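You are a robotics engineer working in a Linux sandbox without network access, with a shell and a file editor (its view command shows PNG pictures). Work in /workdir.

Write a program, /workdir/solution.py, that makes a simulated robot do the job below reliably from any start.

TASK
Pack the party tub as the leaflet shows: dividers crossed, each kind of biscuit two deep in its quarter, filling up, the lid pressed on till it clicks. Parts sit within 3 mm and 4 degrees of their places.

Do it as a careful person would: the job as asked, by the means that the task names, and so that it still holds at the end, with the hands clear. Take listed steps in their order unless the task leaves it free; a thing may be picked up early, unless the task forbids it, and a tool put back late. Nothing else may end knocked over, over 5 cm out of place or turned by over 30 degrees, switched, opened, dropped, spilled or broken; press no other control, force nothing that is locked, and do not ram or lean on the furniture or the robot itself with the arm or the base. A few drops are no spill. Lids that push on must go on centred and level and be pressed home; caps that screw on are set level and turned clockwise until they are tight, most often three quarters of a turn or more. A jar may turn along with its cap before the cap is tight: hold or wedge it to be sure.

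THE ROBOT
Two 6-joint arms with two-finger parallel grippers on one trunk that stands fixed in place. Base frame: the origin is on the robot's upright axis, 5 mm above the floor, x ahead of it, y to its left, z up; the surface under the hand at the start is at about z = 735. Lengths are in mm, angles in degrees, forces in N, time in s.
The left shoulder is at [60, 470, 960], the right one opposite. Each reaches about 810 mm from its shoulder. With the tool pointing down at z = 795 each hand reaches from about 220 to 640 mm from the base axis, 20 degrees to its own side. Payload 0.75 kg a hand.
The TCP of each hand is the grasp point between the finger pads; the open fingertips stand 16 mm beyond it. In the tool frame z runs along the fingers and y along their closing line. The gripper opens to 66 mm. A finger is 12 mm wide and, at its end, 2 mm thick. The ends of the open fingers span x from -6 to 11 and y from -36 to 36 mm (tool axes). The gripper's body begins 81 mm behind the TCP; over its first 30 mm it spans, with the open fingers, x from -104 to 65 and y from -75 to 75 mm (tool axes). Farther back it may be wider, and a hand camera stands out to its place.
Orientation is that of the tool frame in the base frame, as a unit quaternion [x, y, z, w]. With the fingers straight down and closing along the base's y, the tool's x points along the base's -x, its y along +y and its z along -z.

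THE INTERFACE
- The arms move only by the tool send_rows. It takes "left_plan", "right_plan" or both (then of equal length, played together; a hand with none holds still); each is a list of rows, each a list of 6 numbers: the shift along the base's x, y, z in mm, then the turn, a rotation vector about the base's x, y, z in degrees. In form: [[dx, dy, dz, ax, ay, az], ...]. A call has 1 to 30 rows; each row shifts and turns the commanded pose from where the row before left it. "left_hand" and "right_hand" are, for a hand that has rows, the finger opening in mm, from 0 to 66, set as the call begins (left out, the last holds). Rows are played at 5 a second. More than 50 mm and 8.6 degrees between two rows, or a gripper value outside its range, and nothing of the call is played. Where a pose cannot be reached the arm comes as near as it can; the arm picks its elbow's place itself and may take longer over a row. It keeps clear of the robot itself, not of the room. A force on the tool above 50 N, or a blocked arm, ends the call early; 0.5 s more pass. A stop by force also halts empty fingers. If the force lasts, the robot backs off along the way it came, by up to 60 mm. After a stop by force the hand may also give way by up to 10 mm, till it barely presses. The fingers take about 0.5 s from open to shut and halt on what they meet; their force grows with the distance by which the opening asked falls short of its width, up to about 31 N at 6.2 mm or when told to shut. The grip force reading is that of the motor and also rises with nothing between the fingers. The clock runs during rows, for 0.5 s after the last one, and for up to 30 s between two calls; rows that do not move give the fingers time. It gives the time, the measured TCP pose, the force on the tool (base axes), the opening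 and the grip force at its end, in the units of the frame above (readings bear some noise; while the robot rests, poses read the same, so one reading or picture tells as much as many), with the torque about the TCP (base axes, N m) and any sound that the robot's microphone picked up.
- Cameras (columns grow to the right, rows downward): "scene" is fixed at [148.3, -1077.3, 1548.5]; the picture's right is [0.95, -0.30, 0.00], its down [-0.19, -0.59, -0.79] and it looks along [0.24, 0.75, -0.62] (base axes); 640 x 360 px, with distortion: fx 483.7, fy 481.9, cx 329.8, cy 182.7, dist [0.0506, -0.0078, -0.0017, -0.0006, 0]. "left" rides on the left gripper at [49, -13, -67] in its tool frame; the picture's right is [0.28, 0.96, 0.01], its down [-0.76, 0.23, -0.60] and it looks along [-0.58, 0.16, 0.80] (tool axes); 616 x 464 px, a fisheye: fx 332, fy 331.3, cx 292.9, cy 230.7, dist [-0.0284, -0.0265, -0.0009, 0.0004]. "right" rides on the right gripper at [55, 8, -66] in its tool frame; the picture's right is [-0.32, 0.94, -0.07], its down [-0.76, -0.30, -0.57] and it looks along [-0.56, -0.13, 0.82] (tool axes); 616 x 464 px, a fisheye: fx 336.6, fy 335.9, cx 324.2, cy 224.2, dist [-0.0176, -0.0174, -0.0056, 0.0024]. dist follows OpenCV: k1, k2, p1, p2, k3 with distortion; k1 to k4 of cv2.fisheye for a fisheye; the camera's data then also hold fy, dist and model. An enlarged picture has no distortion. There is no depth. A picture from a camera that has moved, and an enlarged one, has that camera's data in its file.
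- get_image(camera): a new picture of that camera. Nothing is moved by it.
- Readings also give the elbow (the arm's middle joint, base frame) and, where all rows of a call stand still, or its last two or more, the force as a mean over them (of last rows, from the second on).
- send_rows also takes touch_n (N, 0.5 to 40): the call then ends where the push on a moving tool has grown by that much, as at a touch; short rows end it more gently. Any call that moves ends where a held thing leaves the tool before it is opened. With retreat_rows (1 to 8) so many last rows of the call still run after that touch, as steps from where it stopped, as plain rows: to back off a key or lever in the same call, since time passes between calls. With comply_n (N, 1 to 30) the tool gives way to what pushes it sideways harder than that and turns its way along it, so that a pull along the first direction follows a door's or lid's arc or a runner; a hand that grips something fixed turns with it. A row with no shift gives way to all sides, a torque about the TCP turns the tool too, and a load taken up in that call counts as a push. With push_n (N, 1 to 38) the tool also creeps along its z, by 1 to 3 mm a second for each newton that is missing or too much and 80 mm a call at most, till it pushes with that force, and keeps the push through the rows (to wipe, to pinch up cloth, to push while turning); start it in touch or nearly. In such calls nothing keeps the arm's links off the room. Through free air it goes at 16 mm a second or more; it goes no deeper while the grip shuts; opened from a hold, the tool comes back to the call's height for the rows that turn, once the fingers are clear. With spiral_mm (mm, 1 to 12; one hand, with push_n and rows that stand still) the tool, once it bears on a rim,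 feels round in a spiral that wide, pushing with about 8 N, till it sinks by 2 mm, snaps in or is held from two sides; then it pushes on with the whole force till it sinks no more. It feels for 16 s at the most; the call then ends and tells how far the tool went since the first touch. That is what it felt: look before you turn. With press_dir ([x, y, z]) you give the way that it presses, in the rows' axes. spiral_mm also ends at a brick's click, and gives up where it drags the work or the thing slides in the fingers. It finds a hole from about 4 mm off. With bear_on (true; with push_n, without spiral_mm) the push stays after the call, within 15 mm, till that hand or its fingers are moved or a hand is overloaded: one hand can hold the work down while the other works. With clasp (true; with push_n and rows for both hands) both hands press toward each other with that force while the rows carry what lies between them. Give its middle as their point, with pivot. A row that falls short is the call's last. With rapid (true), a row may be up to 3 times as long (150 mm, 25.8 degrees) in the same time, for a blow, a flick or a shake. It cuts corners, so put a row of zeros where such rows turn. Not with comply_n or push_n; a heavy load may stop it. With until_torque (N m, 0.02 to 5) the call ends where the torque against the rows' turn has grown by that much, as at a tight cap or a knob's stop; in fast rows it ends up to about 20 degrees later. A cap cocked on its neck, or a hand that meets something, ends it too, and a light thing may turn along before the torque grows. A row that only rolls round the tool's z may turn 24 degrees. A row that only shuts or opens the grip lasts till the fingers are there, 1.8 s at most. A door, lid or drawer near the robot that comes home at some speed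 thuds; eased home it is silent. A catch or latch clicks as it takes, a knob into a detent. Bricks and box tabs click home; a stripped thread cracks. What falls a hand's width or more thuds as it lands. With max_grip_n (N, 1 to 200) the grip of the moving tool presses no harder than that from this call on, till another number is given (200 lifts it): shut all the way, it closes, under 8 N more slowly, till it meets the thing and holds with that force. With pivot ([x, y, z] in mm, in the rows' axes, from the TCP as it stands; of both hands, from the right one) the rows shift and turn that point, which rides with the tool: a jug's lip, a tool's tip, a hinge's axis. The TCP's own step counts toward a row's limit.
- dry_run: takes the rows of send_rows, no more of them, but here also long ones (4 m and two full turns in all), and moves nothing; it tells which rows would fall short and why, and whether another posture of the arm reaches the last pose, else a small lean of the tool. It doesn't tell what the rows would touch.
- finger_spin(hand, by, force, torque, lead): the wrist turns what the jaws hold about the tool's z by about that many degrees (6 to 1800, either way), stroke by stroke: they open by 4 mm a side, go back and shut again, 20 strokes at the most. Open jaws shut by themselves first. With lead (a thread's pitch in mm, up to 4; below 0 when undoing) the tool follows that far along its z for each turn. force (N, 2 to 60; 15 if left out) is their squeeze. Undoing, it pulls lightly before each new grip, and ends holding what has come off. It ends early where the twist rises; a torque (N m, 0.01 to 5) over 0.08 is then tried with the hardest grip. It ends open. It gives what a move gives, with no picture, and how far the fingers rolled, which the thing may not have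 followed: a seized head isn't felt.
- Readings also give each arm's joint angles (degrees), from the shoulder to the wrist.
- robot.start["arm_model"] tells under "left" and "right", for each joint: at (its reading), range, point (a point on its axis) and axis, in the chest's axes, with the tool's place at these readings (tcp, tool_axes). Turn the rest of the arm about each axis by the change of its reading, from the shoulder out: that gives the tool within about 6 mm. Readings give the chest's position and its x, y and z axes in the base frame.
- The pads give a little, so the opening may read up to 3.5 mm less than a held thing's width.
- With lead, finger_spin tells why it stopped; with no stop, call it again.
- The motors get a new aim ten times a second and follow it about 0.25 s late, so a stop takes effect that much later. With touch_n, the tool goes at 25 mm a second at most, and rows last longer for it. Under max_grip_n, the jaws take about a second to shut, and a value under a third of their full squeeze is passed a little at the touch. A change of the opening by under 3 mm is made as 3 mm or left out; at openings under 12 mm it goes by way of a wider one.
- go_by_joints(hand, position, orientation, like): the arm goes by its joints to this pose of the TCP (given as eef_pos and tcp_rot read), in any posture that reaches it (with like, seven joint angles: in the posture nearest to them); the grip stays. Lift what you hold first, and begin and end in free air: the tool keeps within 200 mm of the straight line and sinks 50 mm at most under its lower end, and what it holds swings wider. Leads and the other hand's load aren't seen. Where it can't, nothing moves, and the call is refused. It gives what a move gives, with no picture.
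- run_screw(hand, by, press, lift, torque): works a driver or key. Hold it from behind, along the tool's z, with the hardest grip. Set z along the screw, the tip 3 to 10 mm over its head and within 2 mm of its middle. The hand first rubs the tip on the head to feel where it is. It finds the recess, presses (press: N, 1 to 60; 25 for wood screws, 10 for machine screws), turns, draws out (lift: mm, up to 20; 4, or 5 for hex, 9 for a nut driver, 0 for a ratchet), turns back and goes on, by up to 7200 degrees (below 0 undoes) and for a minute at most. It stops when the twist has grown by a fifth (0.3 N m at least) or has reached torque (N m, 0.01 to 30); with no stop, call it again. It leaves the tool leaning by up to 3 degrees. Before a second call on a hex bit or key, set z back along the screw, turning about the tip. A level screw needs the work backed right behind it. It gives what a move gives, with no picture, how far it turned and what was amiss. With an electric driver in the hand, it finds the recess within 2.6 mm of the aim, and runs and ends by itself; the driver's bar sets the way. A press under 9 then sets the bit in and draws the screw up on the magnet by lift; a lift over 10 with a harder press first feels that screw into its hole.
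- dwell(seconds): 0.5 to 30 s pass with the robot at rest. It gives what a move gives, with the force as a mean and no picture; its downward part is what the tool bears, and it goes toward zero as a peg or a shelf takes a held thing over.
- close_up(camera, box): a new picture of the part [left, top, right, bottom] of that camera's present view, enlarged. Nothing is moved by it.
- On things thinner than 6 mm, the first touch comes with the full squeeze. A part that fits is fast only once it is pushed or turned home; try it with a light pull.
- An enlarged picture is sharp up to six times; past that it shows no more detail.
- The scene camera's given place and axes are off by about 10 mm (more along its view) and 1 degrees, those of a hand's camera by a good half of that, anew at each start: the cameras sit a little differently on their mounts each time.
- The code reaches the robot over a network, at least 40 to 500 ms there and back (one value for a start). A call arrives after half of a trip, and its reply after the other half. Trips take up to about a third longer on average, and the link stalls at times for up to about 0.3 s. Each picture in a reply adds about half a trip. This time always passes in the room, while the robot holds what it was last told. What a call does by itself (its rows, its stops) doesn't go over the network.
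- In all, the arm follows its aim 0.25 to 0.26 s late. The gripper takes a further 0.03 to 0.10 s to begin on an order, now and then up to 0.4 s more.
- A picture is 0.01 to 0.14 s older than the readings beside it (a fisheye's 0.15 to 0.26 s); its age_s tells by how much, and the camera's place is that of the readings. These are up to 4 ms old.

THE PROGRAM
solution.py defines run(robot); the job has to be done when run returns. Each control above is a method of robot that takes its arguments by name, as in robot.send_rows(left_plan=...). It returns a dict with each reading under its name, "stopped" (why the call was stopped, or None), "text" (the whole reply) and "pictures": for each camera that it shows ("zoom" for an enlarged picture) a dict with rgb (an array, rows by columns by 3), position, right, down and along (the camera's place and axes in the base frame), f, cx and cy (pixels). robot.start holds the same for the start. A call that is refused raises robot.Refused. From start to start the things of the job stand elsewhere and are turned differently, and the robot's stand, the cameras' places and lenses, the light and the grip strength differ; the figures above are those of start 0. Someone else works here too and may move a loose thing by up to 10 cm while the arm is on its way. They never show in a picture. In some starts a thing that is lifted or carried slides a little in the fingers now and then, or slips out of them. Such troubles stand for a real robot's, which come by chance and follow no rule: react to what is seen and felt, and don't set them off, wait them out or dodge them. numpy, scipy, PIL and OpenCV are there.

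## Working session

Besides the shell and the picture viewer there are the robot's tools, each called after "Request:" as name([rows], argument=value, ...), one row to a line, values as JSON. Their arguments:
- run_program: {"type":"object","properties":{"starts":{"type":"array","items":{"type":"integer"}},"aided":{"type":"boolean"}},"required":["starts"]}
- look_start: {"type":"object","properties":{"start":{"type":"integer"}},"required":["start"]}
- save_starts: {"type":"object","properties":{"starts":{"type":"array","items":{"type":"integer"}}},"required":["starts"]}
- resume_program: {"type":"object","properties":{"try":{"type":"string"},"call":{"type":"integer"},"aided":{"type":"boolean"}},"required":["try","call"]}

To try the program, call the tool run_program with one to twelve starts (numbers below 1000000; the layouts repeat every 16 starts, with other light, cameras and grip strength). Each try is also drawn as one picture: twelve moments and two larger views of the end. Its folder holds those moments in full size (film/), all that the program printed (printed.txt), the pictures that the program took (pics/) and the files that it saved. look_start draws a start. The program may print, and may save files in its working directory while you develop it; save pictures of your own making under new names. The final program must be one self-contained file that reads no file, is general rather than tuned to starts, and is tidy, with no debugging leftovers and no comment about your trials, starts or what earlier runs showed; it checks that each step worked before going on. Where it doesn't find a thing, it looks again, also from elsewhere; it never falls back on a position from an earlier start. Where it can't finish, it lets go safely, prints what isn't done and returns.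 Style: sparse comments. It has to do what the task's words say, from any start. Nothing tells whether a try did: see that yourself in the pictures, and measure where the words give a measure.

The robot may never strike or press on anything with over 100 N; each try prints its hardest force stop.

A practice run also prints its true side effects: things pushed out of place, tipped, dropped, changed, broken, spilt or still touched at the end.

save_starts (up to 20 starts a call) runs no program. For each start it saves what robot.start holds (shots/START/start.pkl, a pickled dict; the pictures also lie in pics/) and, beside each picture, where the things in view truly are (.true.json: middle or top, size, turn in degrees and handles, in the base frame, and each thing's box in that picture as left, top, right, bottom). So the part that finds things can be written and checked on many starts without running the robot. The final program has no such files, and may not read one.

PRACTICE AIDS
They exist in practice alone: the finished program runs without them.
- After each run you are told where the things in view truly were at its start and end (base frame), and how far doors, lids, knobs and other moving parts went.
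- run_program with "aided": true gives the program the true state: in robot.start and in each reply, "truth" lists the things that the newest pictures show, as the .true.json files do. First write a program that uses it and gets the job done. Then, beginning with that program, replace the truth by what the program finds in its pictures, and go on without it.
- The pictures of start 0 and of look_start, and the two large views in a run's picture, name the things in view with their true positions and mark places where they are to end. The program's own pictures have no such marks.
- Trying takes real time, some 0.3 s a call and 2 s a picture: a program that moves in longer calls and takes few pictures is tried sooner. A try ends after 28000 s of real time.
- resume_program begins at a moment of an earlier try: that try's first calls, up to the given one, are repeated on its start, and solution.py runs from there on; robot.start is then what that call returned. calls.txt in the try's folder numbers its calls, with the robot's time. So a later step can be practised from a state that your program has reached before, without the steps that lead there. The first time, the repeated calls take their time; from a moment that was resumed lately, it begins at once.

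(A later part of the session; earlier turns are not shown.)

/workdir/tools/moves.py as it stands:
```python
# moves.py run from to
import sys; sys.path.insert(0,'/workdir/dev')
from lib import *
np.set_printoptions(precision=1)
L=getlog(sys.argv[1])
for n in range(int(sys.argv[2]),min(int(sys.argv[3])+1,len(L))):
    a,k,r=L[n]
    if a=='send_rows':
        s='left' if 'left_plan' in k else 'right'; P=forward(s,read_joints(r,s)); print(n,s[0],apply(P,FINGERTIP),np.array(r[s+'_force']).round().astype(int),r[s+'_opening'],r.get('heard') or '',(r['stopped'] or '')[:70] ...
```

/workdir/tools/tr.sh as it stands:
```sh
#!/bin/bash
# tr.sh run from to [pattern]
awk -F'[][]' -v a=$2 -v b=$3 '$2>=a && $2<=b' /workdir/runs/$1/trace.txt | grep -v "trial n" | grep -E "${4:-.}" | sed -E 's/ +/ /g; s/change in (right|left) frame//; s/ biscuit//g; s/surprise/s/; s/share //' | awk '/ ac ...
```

Request:
run_program(starts=[32,33,34,35,36,37,38,39,44,45,47,42], aided=true)

```text
start 32: the program ran to its end; ended at 368 s after 208 calls; force stops 0; side effects: none; picture: runs/021_start32/film.png
truly, at the start (base frame, mm): party tub middle [383.0, -60.0, 757.0], turned -98.0 degrees; tub divider middle [327.0, -404.0, 759.0], turned -174.0 degrees; tub divider middle [347.0, -437.0, 759.0], turned -175.0 degrees; pandan biscuit middle [371.0, 67.0, 744.0], turned 18.0 degrees; pandan biscuit middle [302.0, 269.0, 744.0], turned -10.0 degrees; chocolate biscuit middle [391.0, 127.0, 744.0], turned 37.0 degrees; chocolate biscuit middle [325.0, 204.0, 744.0], turned -118.0 degrees; strawberry biscuit middle [306.0, 137.0, 744.0], turned 66.0 degrees; strawberry biscuit middle [378.0, 229.0, 744.0], turned 40.0 degrees; butter biscuit middle [385.0, 294.0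, 744.0], turned 77.0 degrees; butter biscuit middle [313.0, 84.0, 744.0], turned -99.0 degrees; tub lid middle [306.0, -270.0, 758.0], turned -165.0 degrees; middle bearing block middle [486.0, 349.0, 754.0], turned -96.0 degrees; lower bearing block middle [441.0, 391.0, 743.0], turned -52.0 degrees; lower bearing block middle [355.0, 378.0, 743.0], turned -107.0 degrees; upper bearing block middle [543.0, 326.0, 752.0], turned -40.0 degrees
truly, at the end (base frame, mm): party tub middle [385.0, -59.0, 757.0], turned -97.0 degrees; tub divider middle [386.0, -59.0, 755.0], turned -97.0 degrees; tub divider middle [386.0, -59.0, 755.0], turned 173.0 degrees; pandan biscuit middle [371.0, 67.0, 744.0], turned 18.0 degrees; pandan biscuit middle [302.0, 269.0, 744.0], turned -10.0 degrees; chocolate biscuit middle [391.0, 127.0, 744.0], turned 37.0 degrees; chocolate biscuit middle [325.0, 204.0, 744.0], turned -118.0 degrees; strawberry biscuit middle [344.0, -93.0, 744.0], turned -178.0 degrees; strawberry biscuit middle [378.0, 229.0, 744.0], turned 40.0 degrees; butter biscuit middle [385.0, 294.0, 744.0], turned 77.0 degrees; butter biscuit middle [353.0, -17.0, 744.0], turned -144.0 degrees; tub lid middle [306.0, -271.0, 758.0], turned -165.0 degrees; lower bearing block middle [355.0, 378.0, 743.0], turned -107.0 degrees; lid board middle [319.0, -338.0, 744.0], turned -84.0 degrees; middle bearing block middle [483.0, 471.0, 754.0], turned -62.0 degrees; lower bearing block middle [441.0, 391.0, 743.0], turned -52.0 degrees
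[145] q2, layer 1: the strawberry biscuit 5 lies 4.2 mm from its place
[166] q2, layer 1: the strawberry biscuit 5 lies 2.6 mm from its place
[184] q2, layer 1: the strawberry biscuit 5 lies 2.3 mm from its place
[207] q2, layer 1: the strawberry biscuit 5 lies 2.4 mm from its place
[207] Not done: q2, layer 1; q3, layer 1; q4, layer 1; q1, layer 2; q2, layer 2; q3, layer 2; q4, layer 2; press the lid on

start 33: the program ran to its end; ended at 279 s after 155 calls; force stops 0; side effects: none; picture: runs/021_start33/film.png
truly, at the start (base frame, mm): party tub middle [401.0, -345.0, 760.0], turned -95.0 degrees; tub divider middle [297.0, -692.0, 761.0], turned 157.0 degrees; tub divider middle [296.0, -741.0, 761.0], turned 157.0 degrees; pandan biscuit middle [369.0, 54.0, 745.0], turned -62.0 degrees; pandan biscuit middle [418.0, -16.0, 745.0], turned 78.0 degrees; chocolate biscuit middle [352.0, -188.0, 745.0], turned -126.0 degrees; chocolate biscuit middle [436.0, -118.0, 745.0], turned 88.0 degrees; strawberry biscuit middle [368.0, -119.0, 745.0], turned 99.0 degrees; strawberry biscuit middle [437.0, 56.0, 745.0], turned 148.0 degrees; butter biscuit middle [348.0, -25.0, 745.0], turned -80.0 degrees; butter biscuit middle [437.0, -181.0, 745.0], turned 164.0 degrees; tub lid middle [319.0, -558.0, 760.0], turned 2.0 degrees; biscuit tray middle [394.0, -69.0, 740.0], turned -90.0 degrees; lid board middle [326.0, -624.0, 746.0], turned -113.0 degrees; lower bearing block middle [542.0, 63.0, 745.0], turned -49.0 degrees; lower bearing block middle [561.0, 150.0, 745.0], turned -45.0 degrees
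truly, at the end (base frame, mm): party tub middle [400.0, -345.0, 760.0], turned -96.0 degrees; tub divider middle [400.0, -346.0, 757.0], turned -96.0 degrees; tub divider middle [400.0, -346.0, 757.0], turned 174.0 degrees; pandan biscuit middle [369.0, 54.0, 745.0], turned -62.0 degrees; pandan biscuit middle [418.0, -16.0, 745.0], turned 78.0 degrees; chocolate biscuit middle [352.0, -188.0, 745.0], turned -126.0 degrees; chocolate biscuit middle [436.0, -118.0, 745.0], turned 88.0 degrees; strawberry biscuit middle [368.0, -119.0, 745.0], turned 99.0 degrees; strawberry biscuit middle [437.0, 56.0, 745.0], turned 148.0 degrees; butter biscuit middle [348.0, -25.0, 745.0], turned -80.0 degrees; butter biscuit middle [366.0, -298.0, 746.0], turned 174.0 degrees; tub lid middle [319.0, -558.0, 760.0], turned 2.0 degrees; lid board middle [326.0, -625.0, 746.0], turned -113.0 degrees; handwheel roller middle [694.0, 496.0, 772.0], turned -107.0 degrees
[103] q1, layer 1: the butter biscuit 1 lies 2.6 mm from its place
[120] q1, layer 1: the butter biscuit 1 lies 2.4 mm from its place
[137] q1, layer 1: the butter biscuit 1 lies 2.3 mm from its place
[154] q1, layer 1: the butter biscuit 1 lies 4.1 mm from its place
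[154] Not done: q1, layer 1; q2, layer 1; q3, layer 1; q4, layer 1; q1, layer 2; q2, layer 2; q3, layer 2; q4, layer 2; press the lid on

start 34: the program ran to its end; ended at 749 s after 403 calls; force stops 0; side effects: tub lid is still touched; picture: runs/021_start34/film.png
truly, at the start (base frame, mm): party tub middle [314.0, -282.0, 756.0], turned -96.0 degrees; tub divider middle [251.0, -602.0, 758.0], turned 170.0 degrees; tub divider middle [228.0, -672.0, 758.0], turned 171.0 degrees; pandan biscuit middle [259.0, 87.0, 743.0], turned -112.0 degrees; pandan biscuit middle [286.0, 142.0, 743.0], turned -69.0 degrees; chocolate biscuit middle [300.0, 1.0, 743.0], turned -131.0 degrees; chocolate biscuit middle [261.0, -45.0, 743.0], turned -129.0 degrees; strawberry biscuit middle [242.0, 31.0, 743.0], turned 127.0 degrees; strawberry biscuit middle [313.0, 56.0, 743.0], turned -144.0 degrees; butter biscuit middle [353.0, 145.0, 743.0], turned 74.0 degrees; butter biscuit middle [199.0, -48.0, 743.0], turned 100.0 degrees; tub lid middle [252.0, -474.0, 757.0], turned -107.0 degrees; biscuit tray middle [271.0, 53.0, 738.0], turned -112.0 degrees; lid board middle [247.0, -549.0, 743.0], turned -99.0 degrees; lower bearing block middle [417.0, 98.0, 742.0], turned -45.0 degrees; middle bearing block middle [501.0, 119.0, 755.0], turned -96.0 degrees
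truly, at the end (base frame, mm): party tub middle [314.0, -284.0, 756.0], turned -95.0 degrees; tub divider middle [314.0, -284.0, 754.0], turned -95.0 degrees; tub divider middle [314.0, -284.0, 754.0], turned 175.0 degrees; pandan biscuit middle [356.0, -249.0, 755.0], turned 170.0 degrees; pandan biscuit middle [357.0, -247.0, 743.0], turned -157.0 degrees; chocolate biscuit middle [350.0, -327.0, 755.0], turned 116.0 degrees; chocolate biscuit middle [349.0, -327.0, 743.0], turned 112.0 degrees; strawberry biscuit middle [271.0, -319.0, 743.0], turned -68.0 degrees; strawberry biscuit middle [271.0, -319.0, 755.0], turned -99.0 degrees; butter biscuit middle [277.0, -242.0, 743.0], turned -17.0 degrees; butter biscuit middle [278.0, -241.0, 755.0], turned -128.0 degrees; tub lid middle [320.0, -466.0, 966.0], turned -85.0 degrees; lid board middle [247.0, -550.0, 743.0], turned -99.0 degrees; lower bearing block middle [434.0, 239.0, 742.0], turned -59.0 degrees; middle bearing block middle [509.0, 216.0, 755.0], turned -79.0 degrees; party tub leaflet middle [671.0, -240.0, 865.0], turned -97.0 degrees
[175] q3, layer 1: the chocolate biscuit 6 lies 3.0 mm from its place
[306] q3, layer 2: the right arm was stopped: stopped in row 7 (right hand): the held thing left the tool
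[392] press the lid on: the lid has shifted in the fingers
[395] press the lid on: the lid has shifted in the fingers
[398] press the lid on: the lid has shifted in the fingers
[401] press the lid on: the lid has shifted in the fingers
[402] Not done: press the lid on

start 35: the program ran to its end; ended at 759 s after 387 calls; force stops 0; side effects: biscuit pandan on the floor; biscuit butter on the floor; biscuit butter was dropped, not set down; picture: runs/021_start35/film.png
truly, at the start (base frame, mm): party tub middle [486.0, -114.0, 769.0], turned -84.0 degrees; tub divider middle [628.0, -431.0, 771.0], turned -163.0 degrees; tub divider middle [663.0, -468.0, 771.0], turned -136.0 degrees; chocolate biscuit middle [433.0, 33.0, 757.0], turned 94.0 degrees; chocolate biscuit middle [332.0, 154.0, 757.0], turned -49.0 degrees; pandan biscuit middle [431.0, 150.0, 757.0], turned 166.0 degrees; pandan biscuit middle [410.0, 84.0, 757.0], turned -93.0 degrees; strawberry biscuit middle [399.0, 249.0, 757.0], turned -66.0 degrees; strawberry biscuit middle [347.0, 101.0, 757.0], turned -86.0 degrees; butter biscuit middle [334.0, 217.0, 757.0], turned 6.0 degrees; butter biscuit middle [342.0, 6.0, 757.0], turned -169.0 degrees; tub lid middle [576.0, -302.0, 770.0], turned -21.0 degrees; biscuit tray middle [382.0, 133.0, 752.0], turned -84.0 degrees; lower bearing block middle [508.0, 288.0, 757.0], turned -56.0 degrees; lower bearing block middle [461.0, 365.0, 757.0], turned -35.0 degrees
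truly, at the end (base frame, mm): 
[154] q3, layer 1: the pandan biscuit 2 has moved
[193] q3, layer 1: the pandan biscuit 3 lies 2.4 mm from its place
[251] q1, layer 2: the butter biscuit 6 has moved
[295] q1, layer 2: no butter biscuit was found
[340] q1, layer 2: no butter biscuit was found
[385] q1, layer 2: no butter biscuit was found
[385] Not done: q1, layer 2; q2, layer 2; q3, layer 2; q4, layer 2; press the lid on

start 36: the program ran to its end; ended at 912 s after 482 calls; force stops 0; side effects: none; picture: runs/021_start36/film.png
truly, at the start (base frame, mm): party tub middle [422.0, -43.0, 761.0], turned -99.0 degrees; tub divider middle [411.0, -379.0, 763.0], turned -166.0 degrees; tub divider middle [423.0, -417.0, 763.0], turned -168.0 degrees; chocolate biscuit middle [423.0, 273.0, 749.0], turned -60.0 degrees; chocolate biscuit middle [352.0, 113.0, 749.0], turned -87.0 degrees; pandan biscuit middle [360.0, 262.0, 749.0], turned -174.0 degrees; pandan biscuit middle [435.0, 133.0, 749.0], turned -25.0 degrees; strawberry biscuit middle [354.0, 178.0, 749.0], turned 18.0 degrees; strawberry biscuit middle [459.0, 323.0, 749.0], turned 61.0 degrees; butter biscuit middle [426.0, 186.0, 749.0], turned 48.0 degrees; butter biscuit middle [365.0, 317.0, 749.0], turned -104.0 degrees; tub lid middle [388.0, -271.0, 762.0], turned 23.0 degrees; biscuit tray middle [403.0, 224.0, 744.0], turned -91.0 degrees; lower bearing block middle [475.0, 448.0, 748.0], turned -47.0 degrees; lower bearing block middle [543.0, 363.0, 748.0], turned -88.0 degrees; middle bearing block middle [597.0, 328.0, 760.0], turned -55.0 degrees
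truly, at the end (base frame, mm): party tub middle [421.0, -43.0, 761.0], turned -100.0 degrees; tub divider middle [421.0, -43.0, 759.0], turned 80.0 degrees; tub divider middle [421.0, -43.0, 759.0], turned 170.0 degrees; chocolate biscuit middle [465.0, -12.0, 760.0], turned -27.0 degrees; chocolate biscuit middle [464.0, -11.0, 748.0], turned -43.0 degrees; pandan biscuit middle [451.0, -86.0, 760.0], turned 174.0 degrees; pandan biscuit middle [451.0, -86.0, 748.0], turned -41.0 degrees; strawberry biscuit middle [376.0, -75.0, 748.0], turned 0.0 degrees; strawberry biscuit middle [375.0, -74.0, 760.0], turned 64.0 degrees; butter biscuit middle [391.0, 0.0, 748.0], turned 108.0 degrees; butter biscuit middle [390.0, 1.0, 760.0], turned -75.0 degrees; tub lid middle [421.0, -43.0, 793.0], turned 80.0 degrees; lower bearing block middle [475.0, 448.0, 748.0], turned -47.0 degrees; lid board middle [394.0, -314.0, 748.0], turned -76.0 degrees; middle bearing block middle [569.0, 430.0, 760.0], turned -115.0 degrees; lower bearing block middle [543.0, 363.0, 748.0], turned -88.0 degrees
[99] q1, layer 1: the butter biscuit 4 has moved
[295] q2, layer 2: the strawberry biscuit 8 lies 2.6 mm from its place
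[373] q4, layer 2: the left arm was stopped: stopped in row 12 (left hand): the held thing left the tool
[451] press the lid on: the lid lies askew on the tub

start 37: the program ran to its end; ended at 951 s after 404 calls; force stops 0; side effects: none; picture: runs/021_start37/film.png
truly, at the start (base frame, mm): party tub middle [420.0, -34.0, 763.0], turned -67.0 degrees; tub divider middle [434.0, -371.0, 764.0], turned -173.0 degrees; tub divider middle [434.0, -406.0, 764.0], turned -167.0 degrees; pandan biscuit middle [316.0, 181.0, 750.0], turned -135.0 degrees; pandan biscuit middle [292.0, 311.0, 750.0], turned 0.0 degrees; chocolate biscuit middle [249.0, 150.0, 750.0], turned -97.0 degrees; chocolate biscuit middle [319.0, 115.0, 750.0], turned -175.0 degrees; strawberry biscuit middle [233.0, 303.0, 750.0], turned -80.0 degrees; strawberry biscuit middle [309.0, 250.0, 750.0], turned -175.0 degrees; butter biscuit middle [263.0, 99.0, 750.0], turned 115.0 degrees; butter biscuit middle [247.0, 220.0, 750.0], turned 111.0 degrees; tub lid middle [439.0, -258.0, 763.0], turned -80.0 degrees; middle bearing block middle [471.0, 316.0, 762.0], turned -137.0 degrees; lower bearing block middle [395.0, 375.0, 750.0], turned -31.0 degrees; upper bearing block middle [514.0, 382.0, 761.0], turned -131.0 degrees; biscuit tray middle [281.0, 198.0, 746.0], turned -82.0 degrees
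truly, at the end (base frame, mm): party tub middle [422.0, -33.0, 763.0], turned -67.0 degrees; tub divider middle [423.0, -33.0, 761.0], turned -67.0 degrees; tub divider middle [423.0, -32.0, 761.0], turned 23.0 degrees; pandan biscuit middle [441.0, 16.0, 762.0], turned -150.0 degrees; pandan biscuit middle [442.0, 15.0, 750.0], turned -31.0 degrees; chocolate biscuit middle [470.0, -52.0, 762.0], turned 48.0 degrees; chocolate biscuit middle [469.0, -51.0, 750.0], turned -120.0 degrees; strawberry biscuit middle [401.0, -81.0, 762.0], turned -70.0 degrees; strawberry biscuit middle [401.0, -80.0, 750.0], turned 56.0 degrees; butter biscuit middle [375.0, -15.0, 750.0], turned -80.0 degrees; butter biscuit middle [374.0, -14.0, 762.0], turned 111.0 degrees; tub lid middle [422.0, -33.0, 794.0], turned -67.0 degrees; lower bearing block middle [404.0, 459.0, 750.0], turned -81.0 degrees; lower bearing block middle [395.0, 375.0, 750.0], turned -31.0 degrees; middle bearing block middle [477.0, 454.0, 762.0], turned -78.0 degrees; upper bearing block middle [514.0, 382.0, 761.0], turned -131.0 degrees
[101] q1, layer 1: the butter biscuit 7 lies 4.6 mm from its place

start 38: the program ran to its end; ended at 748 s after 381 calls; force stops 0; side effects: none; picture: runs/021_start38/film.png
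truly, at the start (base frame, mm): party tub middle [327.0, -246.0, 772.0], turned -103.0 degrees; tub divider middle [329.0, -576.0, 773.0], turned 175.0 degrees; tub divider middle [314.0, -642.0, 773.0], turned 176.0 degrees; chocolate biscuit middle [385.0, -40.0, 759.0], turned 8.0 degrees; chocolate biscuit middle [453.0, 95.0, 759.0], turned 71.0 degrees; pandan biscuit middle [350.0, 49.0, 759.0], turned 5.0 degrees; pandan biscuit middle [337.0, -5.0, 759.0], turned 95.0 degrees; strawberry biscuit middle [439.0, 16.0, 759.0], turned -44.0 degrees; strawberry biscuit middle [360.0, -95.0, 759.0], turned -62.0 degrees; butter biscuit middle [309.0, -81.0, 759.0], turned 61.0 degrees; butter biscuit middle [385.0, 108.0, 759.0], turned 94.0 degrees; tub lid middle [354.0, -449.0, 772.0], turned -92.0 degrees; biscuit tray middle [378.0, 11.0, 754.0], turned -108.0 degrees; lid board middle [335.0, -509.0, 759.0], turned -95.0 degrees; lower bearing block middle [553.0, 123.0, 758.0], turned -103.0 degrees; lower bearing block middle [535.0, 175.0, 758.0], turned -96.0 degrees
truly, at the end (base frame, mm): party tub middle [323.0, -249.0, 772.0], turned -104.0 degrees; tub divider middle [323.0, -249.0, 769.0], turned -104.0 degrees; tub divider middle [323.0, -249.0, 769.0], turned 166.0 degrees; chocolate biscuit middle [367.0, -221.0, 759.0], turned 22.0 degrees; chocolate biscuit middle [368.0, -221.0, 770.0], turned 82.0 degrees; pandan biscuit middle [352.0, -293.0, 770.0], turned -70.0 degrees; strawberry biscuit middle [277.0, -275.0, 770.0], turned -34.0 degrees; strawberry biscuit middle [278.0, -276.0, 759.0], turned -33.0 degrees; butter biscuit middle [295.0, -202.0, 759.0], turned 151.0 degrees; butter biscuit middle [295.0, -203.0, 770.0], turned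 120.0 degrees; tub lid middle [323.0, -249.0, 803.0], turned -14.0 degrees; lid board middle [335.0, -510.0, 759.0], turned -95.0 degrees; party tub leaflet middle [671.0, -335.0, 882.0], turned -98.0 degrees; lower bearing block middle [535.0, 175.0, 758.0], turned -96.0 degrees; middle bearing block middle [600.0, 221.0, 768.0], turned -124.0 degrees
[115] q1, layer 1: the butter biscuit 1 lies 3.7 mm from its place

start 39: the program ran to its end; ended at 663 s after 355 calls; force stops 0; side effects: none; picture: runs/021_start39/film.png
truly, at the start (base frame, mm): party tub middle [374.0, -251.0, 769.0], turned -99.0 degrees; tub divider middle [292.0, -584.0, 770.0], turned 180.0 degrees; tub divider middle [301.0, -615.0, 770.0], turned 172.0 degrees; pandan biscuit middle [314.0, 183.0, 756.0], turned -94.0 degrees; pandan biscuit middle [366.0, 27.0, 756.0], turned 0.0 degrees; chocolate biscuit middle [302.0, -23.0, 756.0], turned 72.0 degrees; chocolate biscuit middle [304.0, 127.0, 756.0], turned 37.0 degrees; strawberry biscuit middle [302.0, 36.0, 756.0], turned 152.0 degrees; strawberry biscuit middle [379.0, -41.0, 756.0], turned -111.0 degrees; butter biscuit middle [363.0, 202.0, 756.0], turned 7.0 degrees; butter biscuit middle [388.0, 87.0, 756.0], turned 157.0 degrees; tub lid middle [292.0, -463.0, 769.0], turned -161.0 degrees; biscuit tray middle [335.0, 72.0, 752.0], turned -90.0 degrees; lower bearing block middle [410.0, 283.0, 756.0], turned -80.0 degrees; lower bearing block middle [484.0, 176.0, 756.0], turned -102.0 degrees; middle bearing block middle [543.0, 129.0, 768.0], turned -116.0 degrees
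truly, at the end (base frame, mm): party tub middle [375.0, -253.0, 769.0], turned -98.0 degrees; tub divider middle [375.0, -253.0, 767.0], turned -98.0 degrees; tub divider middle [375.0, -254.0, 767.0], turned 172.0 degrees; pandan biscuit middle [416.0, -222.0, 768.0], turned -178.0 degrees; pandan biscuit middle [416.0, -221.0, 756.0], turned 61.0 degrees; chocolate biscuit middle [406.0, -295.0, 768.0], turned -47.0 degrees; strawberry biscuit middle [333.0, -284.0, 768.0], turned 77.0 degrees; butter biscuit middle [344.0, -212.0, 768.0], turned 72.0 degrees; butter biscuit middle [344.0, -211.0, 756.0], turned 120.0 degrees; tub lid middle [375.0, -253.0, 799.0], turned 172.0 degrees; lid board middle [292.0, -519.0, 756.0], turned -90.0 degrees; handwheel roller middle [451.0, 652.0, 785.0], turned -93.0 degrees; lower bearing block middle [410.0, 283.0, 756.0], turned -80.0 degrees; roller rest middle [498.0, 665.0, 767.0], turned -93.0 degrees; middle bearing block middle [538.0, 289.0, 768.0], turned -59.0 degrees; upper bearing block middle [552.0, 232.0, 767.0], turned -51.0 degrees
[106] q1, layer 1: the butter biscuit 1 has moved

start 44: the program ran to its end; ended at 851 s after 408 calls; force stops 0; side effects: none; picture: runs/021_start44/film.png
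truly, at the start (base frame, mm): party tub middle [360.0, -156.0, 758.0], turned -89.0 degrees; tub divider middle [311.0, -524.0, 760.0], turned 169.0 degrees; tub divider middle [300.0, -581.0, 760.0], turned 169.0 degrees; chocolate biscuit middle [341.0, 194.0, 744.0], turned 145.0 degrees; chocolate biscuit middle [344.0, 134.0, 744.0], turned 177.0 degrees; pandan biscuit middle [404.0, 207.0, 744.0], turned -132.0 degrees; pandan biscuit middle [422.0, 56.0, 744.0], turned 56.0 degrees; strawberry biscuit middle [338.0, 76.0, 744.0], turned -72.0 degrees; strawberry biscuit middle [330.0, 9.0, 744.0], turned -158.0 degrees; butter biscuit middle [412.0, 120.0, 744.0], turned 60.0 degrees; butter biscuit middle [418.0, -15.0, 744.0], turned -55.0 degrees; tub lid middle [336.0, -399.0, 759.0], turned 87.0 degrees; biscuit tray middle [376.0, 100.0, 738.0], turned -93.0 degrees; lower bearing block middle [504.0, 266.0, 743.0], turned -71.0 degrees; lower bearing block middle [473.0, 314.0, 743.0], turned -60.0 degrees; middle bearing block middle [568.0, 205.0, 754.0], turned -100.0 degrees
truly, at the end (base frame, mm): party tub middle [359.0, -156.0, 758.0], turned -90.0 degrees; tub divider middle [359.0, -156.0, 756.0], turned -90.0 degrees; tub divider middle [359.0, -156.0, 756.0], turned -180.0 degrees; chocolate biscuit middle [399.0, -114.0, 757.0], turned 89.0 degrees; pandan biscuit middle [401.0, -197.0, 757.0], turned 170.0 degrees; pandan biscuit middle [402.0, -196.0, 744.0], turned 76.0 degrees; strawberry biscuit middle [316.0, -198.0, 757.0], turned -57.0 degrees; strawberry biscuit middle [318.0, -197.0, 744.0], turned -99.0 degrees; butter biscuit middle [317.0, -115.0, 757.0], turned -161.0 degrees; butter biscuit middle [319.0, -115.0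, 744.0], turned -11.0 degrees; tub lid middle [359.0, -156.0, 793.0], turned 0.0 degrees; lid board middle [325.0, -452.0, 744.0], turned -101.0 degrees; lower bearing block middle [473.0, 314.0, 743.0], turned -60.0 degrees; lower bearing block middle [504.0, 266.0, 743.0], turned -71.0 degrees; upper bearing block middle [629.0, 364.0, 753.0], turned -54.0 degrees; middle bearing block middle [599.0, 292.0, 754.0], turned -84.0 degrees
[88] q1, layer 1: the butter biscuit 2 has moved
[377] press the lid on: the lid lies askew on the tub

start 45: the program ran to its end; ended at 941 s after 459 calls; force stops 0; side effects: none; picture: runs/021_start45/film.png
truly, at the start (base frame, mm): party tub middle [443.0, -149.0, 758.0], turned -88.0 degrees; tub divider middle [541.0, -462.0, 760.0], turned 157.0 degrees; tub divider middle [513.0, -490.0, 760.0], turned 156.0 degrees; pandan biscuit middle [468.0, 17.0, 746.0], turned -148.0 degrees; pandan biscuit middle [543.0, 207.0, 746.0], turned -123.0 degrees; chocolate biscuit middle [555.0, 148.0, 746.0], turned -120.0 degrees; chocolate biscuit middle [550.0, 80.0, 746.0], turned 59.0 degrees; strawberry biscuit middle [523.0, 21.0, 746.0], turned 37.0 degrees; strawberry biscuit middle [464.0, 213.0, 746.0], turned -19.0 degrees; butter biscuit middle [473.0, 140.0, 746.0], turned 39.0 degrees; butter biscuit middle [455.0, 89.0, 746.0], turned 64.0 degrees; tub lid middle [531.0, -323.0, 759.0], turned 4.0 degrees; biscuit tray middle [509.0, 111.0, 741.0], turned -96.0 degrees; lid board middle [567.0, -402.0, 746.0], turned -113.0 degrees; lower bearing block middle [585.0, 321.0, 745.0], turned -87.0 degrees; lower bearing block middle [574.0, 398.0, 745.0], turned -80.0 degrees
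truly, at the end (base frame, mm): party tub middle [443.0, -149.0, 758.0], turned -88.0 degrees; tub divider middle [443.0, -149.0, 756.0], turned -88.0 degrees; tub divider middle [443.0, -149.0, 756.0], turned -178.0 degrees; pandan biscuit middle [478.0, -111.0, 746.0], turned 133.0 degrees; pandan biscuit middle [478.0, -110.0, 757.0], turned 143.0 degrees; chocolate biscuit middle [480.0, -184.0, 757.0], turned 162.0 degrees; chocolate biscuit middle [480.0, -184.0, 746.0], turned -33.0 degrees; strawberry biscuit middle [408.0, -186.0, 746.0], turned -41.0 degrees; strawberry biscuit middle [409.0, -187.0, 757.0], turned -97.0 degrees; butter biscuit middle [404.0, -114.0, 757.0], turned -40.0 degrees; butter biscuit middle [407.0, -115.0, 746.0], turned -15.0 degrees; tub lid middle [443.0, -149.0, 788.0], turned 2.0 degrees; lid board middle [567.0, -402.0, 746.0], turned -113.0 degrees; lower bearing block middle [574.0, 398.0, 745.0], turned -80.0 degrees; lower bearing block middle [585.0, 321.0, 745.0], turned -87.0 degrees; middle bearing block middle [660.0, 393.0, 757.0], turned -118.0 degrees

start 47: the program ran to its end; ended at 772 s after 418 calls; force stops 0; side effects: none; picture: runs/021_start47/film.png
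truly, at the start (base frame, mm): party tub middle [439.0, -220.0, 759.0], turned -98.0 degrees; tub divider middle [407.0, -584.0, 761.0], turned 176.0 degrees; tub divider middle [396.0, -625.0, 761.0], turned 172.0 degrees; chocolate biscuit middle [345.0, 28.0, 745.0], turned -92.0 degrees; chocolate biscuit middle [308.0, 98.0, 745.0], turned -51.0 degrees; pandan biscuit middle [388.0, 65.0, 745.0], turned -82.0 degrees; pandan biscuit middle [360.0, 135.0, 745.0], turned -164.0 degrees; strawberry biscuit middle [415.0, 2.0, 745.0], turned -84.0 degrees; strawberry biscuit middle [290.0, 162.0, 745.0], turned 84.0 degrees; butter biscuit middle [359.0, -46.0, 745.0], turned -37.0 degrees; butter biscuit middle [366.0, 205.0, 745.0], turned 0.0 degrees; tub lid middle [417.0, -448.0, 760.0], turned 107.0 degrees; biscuit tray middle [353.0, 81.0, 739.0], turned -73.0 degrees; lid board middle [412.0, -511.0, 745.0], turned -94.0 degrees; lower bearing block middle [476.0, 230.0, 743.0], turned -56.0 degrees; middle bearing block middle [529.0, 190.0, 754.0], turned -27.0 degrees
truly, at the end (base frame, mm): party tub middle [439.0, -217.0, 759.0], turned -98.0 degrees; tub divider middle [439.0, -217.0, 756.0], turned -98.0 degrees; tub divider middle [439.0, -218.0, 756.0], turned 172.0 degrees; chocolate biscuit middle [485.0, -182.0, 745.0], turned -121.0 degrees; chocolate biscuit middle [485.0, -183.0, 757.0], turned 169.0 degrees; pandan biscuit middle [473.0, -265.0, 745.0], turned 155.0 degrees; pandan biscuit middle [474.0, -264.0, 757.0], turned 25.0 degrees; strawberry biscuit middle [392.0, -253.0, 745.0], turned -149.0 degrees; strawberry biscuit middle [391.0, -253.0, 757.0], turned 20.0 degrees; butter biscuit middle [405.0, -169.0, 745.0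], turned -22.0 degrees; butter biscuit middle [403.0, -171.0, 757.0], turned -109.0 degrees; tub lid middle [439.0, -217.0, 793.0], turned 172.0 degrees; lid board middle [412.0, -511.0, 745.0], turned -94.0 degrees; lower bearing block middle [409.0, 321.0, 743.0], turned -94.0 degrees; middle bearing block middle [483.0, 303.0, 754.0], turned -136.0 degrees; roller rest middle [377.0, 710.0, 753.0], turned -28.0 degrees
[190] q4, layer 1: the chocolate biscuit 6 lies 4.4 mm from its place
[318] q3, layer 2: the right arm was stopped: stopped in row 4 (right hand): the held thing left the tool

start 42: the program ran to its end; ended at 616 s after 337 calls; force stops 0; side effects: none; picture: runs/021_start42/film.png
truly, at the start (base frame, mm): party tub middle [405.0, -177.0, 767.0], turned -68.0 degrees; tub divider middle [460.0, -527.0, 768.0], turned -173.0 degrees; tub divider middle [467.0, -584.0, 768.0], turned 167.0 degrees; chocolate biscuit middle [280.0, 111.0, 753.0], turned -124.0 degrees; chocolate biscuit middle [374.0, -3.0, 753.0], turned -167.0 degrees; pandan biscuit middle [266.0, 195.0, 753.0], turned -110.0 degrees; pandan biscuit middle [311.0, -30.0, 753.0], turned -75.0 degrees; strawberry biscuit middle [354.0, 109.0, 753.0], turned 92.0 degrees; strawberry biscuit middle [300.0, 41.0, 753.0], turned 77.0 degrees; butter biscuit middle [346.0, 188.0, 753.0], turned -106.0 degrees; butter biscuit middle [365.0, 51.0, 753.0], turned -74.0 degrees; tub lid middle [426.0, -407.0, 767.0], turned -80.0 degrees; biscuit tray middle [318.0, 83.0, 748.0], turned -82.0 degrees; lower bearing block middle [433.0, 232.0, 751.0], turned -122.0 degrees; middle bearing block middle [518.0, 249.0, 763.0], turned -80.0 degrees; lid board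 middle [451.0, -455.0, 753.0], turned -83.0 degrees
truly, at the end (base frame, mm): party tub middle [404.0, -178.0, 767.0], turned -68.0 degrees; tub divider middle [404.0, -178.0, 764.0], turned -68.0 degrees; tub divider middle [404.0, -178.0, 764.0], turned -158.0 degrees; chocolate biscuit middle [425.0, -125.0, 765.0], turned 135.0 degrees; chocolate biscuit middle [426.0, -125.0, 753.0], turned 177.0 degrees; pandan biscuit middle [456.0, -201.0, 765.0], turned 148.0 degrees; strawberry biscuit middle [381.0, -231.0, 765.0], turned -24.0 degrees; butter biscuit middle [350.0, -156.0, 765.0], turned 123.0 degrees; butter biscuit middle [349.0, -158.0, 753.0], turned 91.0 degrees; tub lid middle [404.0, -178.0, 801.0], turned -68.0 degrees; lid board middle [451.0, -455.0, 753.0], turned -83.0 degrees; lower bearing block middle [434.0, 358.0, 751.0], turned -56.0 degrees; upper bearing block middle [530.0, 378.0, 762.0], turned -117.0 degrees; middle bearing block middle [507.0, 315.0, 763.0], turned -39.0 degrees; bridge bar middle [567.0, 553.0, 748.0], turned -84.0 degrees; lower bearing block middle [433.0, 232.0, 751.0], turned -122.0 degrees
```

```bash
cd /workdir && python3 tools/score.py 021_start{36,37,38,39,44,45,47,42} && tools/tr.sh 021_start35 128 156 | cut -c1-170
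```

```text
021_start36 div z4 (0.0,0.0) y0 t0; div z4 (0.0,0.0) y0 t180; chBL z16 (-0.2,0.0); chBL z4 (-1.4,0.8); paBR z16 (-1.2,1.0); paBR z4 (-1.2,1.0); stFR z4 (-0.6,-1.2); stFR z16 (-1.7,-0.3); buFL z4 (1.0,-0.0); buFL z16 (-0.0,-0.2); lid z41 (0.0,0.0) y0 t0
021_start37 div z4 (0.9,-0.4) y0 t0; div z4 (1.3,0.5) y0 t180; paBL z15 (-0.3,0.7); paBL z4 (0.2,-0.6); chBR z15 (-0.2,0.7); chBR z4 (-0.7,2.0); stFR z15 (-1.1,1.0); stFR z4 (-0.8,1.9); buFL z4 (0.7,-2.0); buFL z15 (0.2,-0.7); lid z39 (0.4,0.9) y0 t0
021_start38 div z4 (0.0,0.0) y0 t0; div z4 (0.0,0.0) y0 t180; chBL z4 (-1.8,-1.1); chBL z16 (-0.8,-0.8); paBR z16 (0.1,1.0); paBR z4 (-0.4,-1.1); stFR z16 (-1.4,1.3); stFR z4 (0.1,-0.4); buFL z4 (-1.3,-0.3); buFL z16 (-1.1,-1.3); lid z40 (0.0,0.0) y0 t0
021_start39 div z4 (0.0,0.0) y0 t0; div z4 (0.0,0.0) y0 t179; paBL z15 (-0.7,-0.5); paBL z4 (-0.8,0.5); chBR z4 (-0.5,0.7); chBR z15 (-0.4,-0.3); stFR z15 (-0.3,0.4); stFR z4 (-0.3,0.4); buFL z15 (0.5,-0.7); buFL z4 (0.4,0.3); lid z39 (0.1,-1.0) y0 t0
021_start44 div z4 (0.0,0.0) y0 t0; div z4 (0.0,0.0) y0 t180; chBL z17 (-1.4,0.6); chBL z4 (1.6,1.6); paBR z17 (0.6,0.4); paBR z4 (1.6,1.4); stFR z17 (-1.6,-0.6); stFR z4 (0.4,0.4); buFL z17 (-0.6,-0.4); buFL z4 (1.4,-0.4); lid z43 (0.0,-1.0) y0 t0
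021_start45 div z4 (0.0,0.0) y0 t0; div z4 (0.0,0.0) y0 t180; paBL z4 (-0.1,0.3); paBL z15 (-0.1,0.3); chBR z15 (-0.7,0.2); chBR z4 (-0.7,0.2); stFR z4 (0.2,0.7); stFR z15 (1.1,-0.3); buFL z15 (-1.3,-0.1); buFL z4 (1.7,-1.2); lid z39 (0.0,0.0) y0 t0
021_start47 div z4 (0.0,0.0) y0 t0; div z4 (0.0,0.0) y0 t180; chBL z4 (-0.8,0.7); chBL z17 (-0.7,-0.3); paBR z4 (-1.2,-0.4); paBR z17 (-0.3,0.7); stFR z4 (-0.3,0.2); stFR z17 (-1.2,-1.0); buFL z4 (1.0,1.4); buFL z17 (-0.7,-0.8); lid z44 (-1.0,-0.1) y0 t0
021_start42 div z5 (0.0,0.0) y0 t0; div z5 (0.0,0.0) y0 t180; chBL z17 (-0.6,0.0); chBL z5 (-0.6,0.0); paBR z17 (-1.3,0.1); paBR z5 (0.0,0.6); stFR z17 (0.1,1.3); stFR z5 (0.1,1.3); buFL z17 (0.4,0.3); buFL z5 (-1.3,-1.2); lid z43 (0.0,0.0) y0 t0

[128] grip (41.2,) {} -> 41.9 0.0
[129] == look_into_tub right
[131] fit right tub n54/55 0.98 s 0.7 =>  [ 0.0 -0.2 0.5 -0.1 -0.0 0.2] k 0.926
[131] fit right lower divider n58/60 0.97 s 1.3 =>  [ 0.1 -0.2 0.2 -0.0 -0.1 -0.1] k 0.926
[131] fit right upper divider n30/30 1.00 s 0.3 =>  [-0.0 0.0 0.0 0.0 0.0 0.0] k 0.926
[131] fit right butter 1 n42/42 1.00 s 0.7 =>  [ 0.1 0.1 -0.1 -0.1 0.2 -0.0] k 0.926
[131] fit right strawberry 4 n42/42 1.00 s 0.3 =>  [-0.3 0.2 0.0 0.2 0.1 0.0] k 0.926
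[131] TUB est bu [-0.1 -0.2]; st [0.3 0.1] | true st z4 [-0.3 0.4] t0; bu z4 [ 0.3 -0.7] t0
[131] == pack_biscuit 2 0
[131] == take_biscuit left pandan 2 3
[134] fit left chocolate 7 n42/42 1.00 s 0.7 =>  [ 0.5 0.8 -0.4 -0.0 -0.0 -0.5] k 0.926
[134] fit left pandan 3 n39/42 0.93 s 0.4 =>  [-0.2 0.0 0.4 -0.0 -0.1 0.2] k 0.926
[134] fit left pandan 2 n42/42 1.00 s 0.3 =>  [-0.0 -0.0 -0.1 0.0 0.1 -0.7] k 0.926
[134] notice_biscuits -> ['chocolate 7', 'pandan 3', 'pandan 2']
[135] go left calls 1 err [-0.8 0.5 -0.6 0.3 0.0 -0.1] F [2.52, -1.77, 4.4]
[136] fit left pandan 2 n42/42 1.00 s 0.1 =>  [ 0.1 -0.0 -0.1 -0.0 0.0 -0.4] k 0.926
[137] go left calls 1 err [-0.5 0.1 -0.7 0.1 0.1 0.0] F [-6.54, 6.04, 3.88]
[140] go left calls 3 err [-0.1 0.0 0.4 0.0 -0.0 0.1] F [2.95, -3.21, -7.81]
[140] close_on pandan 2 tips in thing [-0.1 0.0 5.9] pitch 3
[141] grip (0, 5) {} -> 37.5 3.7
[142] == set_down left right
[142] == free_spot left right
[144] fit left pandan 3 n39/42 0.93 s 0.2 =>  [ 0.0 -0.1 0.1 -0.0 -0.1 -1.0] k 0.926
[144] fit left strawberry 8 n42/42 1.00 s 0.7 =>  [-0.1 0.1 0.4 0.3 -0.5 0.6] k 0.926
[144] fit left chocolate 7 n37/42 0.88 s 0.6 =>  [-0.0 -0.3 -0.1 0.0 0.0 0.3] k 0.926
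[144] fit left chocolate 5 n34/34 1.00 s 0.3 =>  [-0.1 -0.1 0.0 0.0 -0.0 -0.2] k 0.926
[144] notice_biscuits -> ['pandan 3', 'strawberry 8', 'chocolate 7', 'chocolate 5']
[145] go left calls 1 err [ 0.5 -2.2 1.0 -0.1 0.1 -0.0] F [1.73, -3.89, 4.33]
[146] fit left pandan 2 n34/35 0.97 s 0.3 =>  [-0.1 -0.1 -0.2 0.2 -0.3 -0.0] k 0.926
[146] held pandan 2 True slide [-0.0 -0.0 -0.0 0.0 -0.0 -0.0]
[147] go left calls 1 err [-0.1 0.3 -0.2 0.0 0.1 -0.0] F [1.48, -4.65, 4.4]
[149] SOUND heard thud, thud, thud
[149] grip (47.5,) {} -> 47.5 0.1
[150] == take_biscuit right pandan 2 0
[154] fit right butter 6 n41/42 0.98 s 1.1 =>  [-0.8 0.1 -2.3 -0.0 -0.4 0.1] k 0.926
[154] fit right pandan 3 n42/42 1.00 s 0.3 =>  [ 0.1 -0.0 0.1 0.0 0.0 0.5] k 0.926
[154] fit right chocolate 5 n39/42 0.93 s 1.0 =>  [-0.3 0.1 -0.3 -0.0 0.1 0.2] k 0.925
[154] fit right chocolate 7 n32/32 1.00 s 1.1 =>  [ 0.5 -0.1 -0.4 0.1 -0.1 -0.1] k 0.926
[154] notice_biscuits -> ['butter 6', 'pandan 3', 'chocolate 5', 'chocolate 7']
[154] !! pack quarter 3, layer 1: the pandan 2 has moved
[154] == recover
[154] == pack_biscuit 2 0
[154] == take_biscuit left pandan 3 3
```

View /workdir/runs/021_start35/film.png

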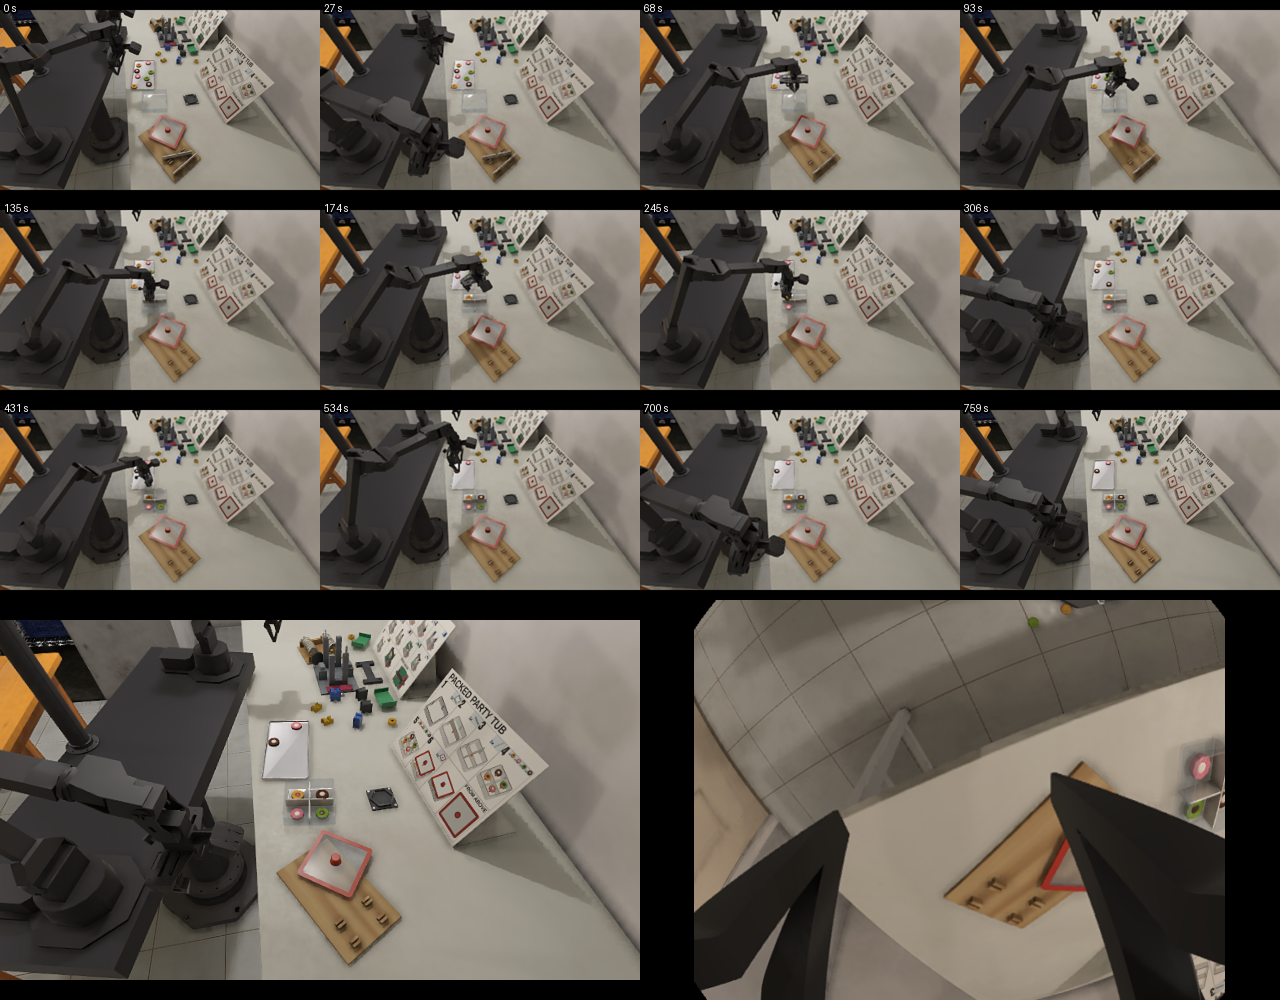

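```bash
cd /workdir && python3 tools/moves.py 021_start35 148 149; for s in 32 33 34 37 38 47 36 35; do echo "--- $s"; grep -B1 "lies .* mm from" runs/021_start$s/trace.txt | grep TUB | sed -E 's/ +/ /g' | cut -c1-260; done
```

```text
148 l [237.2 -64.9 757.1] [-3  8  5] 37.5  
149 l [237.3 -64.8 757.1] [ 0  2  0] 47.5 thud, thud, thud 
--- 32
[145] TUB est bu [0.0 0.1]; st [ 4.1 -0.5] | true st z4 [ 4.6 -0.3] t0; bu z4 [ 0.1 -0.5] t0
[166] TUB est bu [-0.0 0.1]; st [ 1.3 -2.2] | true st z4 [ 1.2 -2.1] t0; bu z4 [-0.2 -0.0] t0
[184] TUB est bu [-0.1 0.1]; st [-2.0 -1.0] | true st z4 [-2.0 -0.4] t0; bu z4 [0.8 0.1] t0
[207] TUB est bu [-0.1 0.1]; st [ 1.2 -2.1] | true st z4 [ 1.1 -1.1] t0; bu z4 [0.8 0.1] t0
--- 33
[103] TUB est bu [ 1.6 -2.0] | true bu z4 [ 1.6 -2.4] t0
[120] TUB est bu [ 2.0 -1.3] | true bu z4 [ 2.5 -1.3] t0
[137] TUB est bu [-2.3 -0.2] | true bu z4 [-2.6 0.2] t0
[154] TUB est bu [2.7 3.1] | true bu z4 [2.4 2.1] t0
--- 34
[175] TUB est bu [-1.8 -0.1]; st [-0.6 1.0]; ch [0.1 3.0] | true ch z4 [-1.0 2.6] t0; st z4 [-1.5 1.7] t0; bu z4 [-1.2 0.2] t0
--- 37
[101] TUB est bu [2.7 3.7] | true bu z4 [3.1 3.5] t0
--- 38
[115] TUB est bu [-3.6 0.7] | true bu z4 [-3.6 -0.3] t0
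--- 47
[190] TUB est bu [1.0 1.2]; st [0.2 0.5]?; pa [-0.0 -1.0]; ch [-0.9 4.3] | true ch z4 [-2.4 4.5] t0; pa z4 [-1.2 -0.4] t0; st z4 [-0.3 0.2] t0; bu z4 [0.2 0.3] t0
--- 36
[295] TUB est bu [ 0.0 -0.3]; st [-2.0 -1.6]; pa [-0.7 0.2]; ch [-0.9 0.3]? | true ch z4 [-1.2 -0.2] t0; pa z4 [0.0 0.2] t0; st z4 [ 0.4 -1.0] t0; st z16 [-1.6 -1.3] t0; bu z4 [ 1.2 -1.0] t0; bu z16 [ 0.2 -1.2] t0
--- 35
[193] TUB est bu [-0.1 -0.2]; st [0.2 0.2]; pa [2.3 0.5] | true st z4 [-0.3 0.4] t0; bu z4 [ 0.3 -0.7] t0
```

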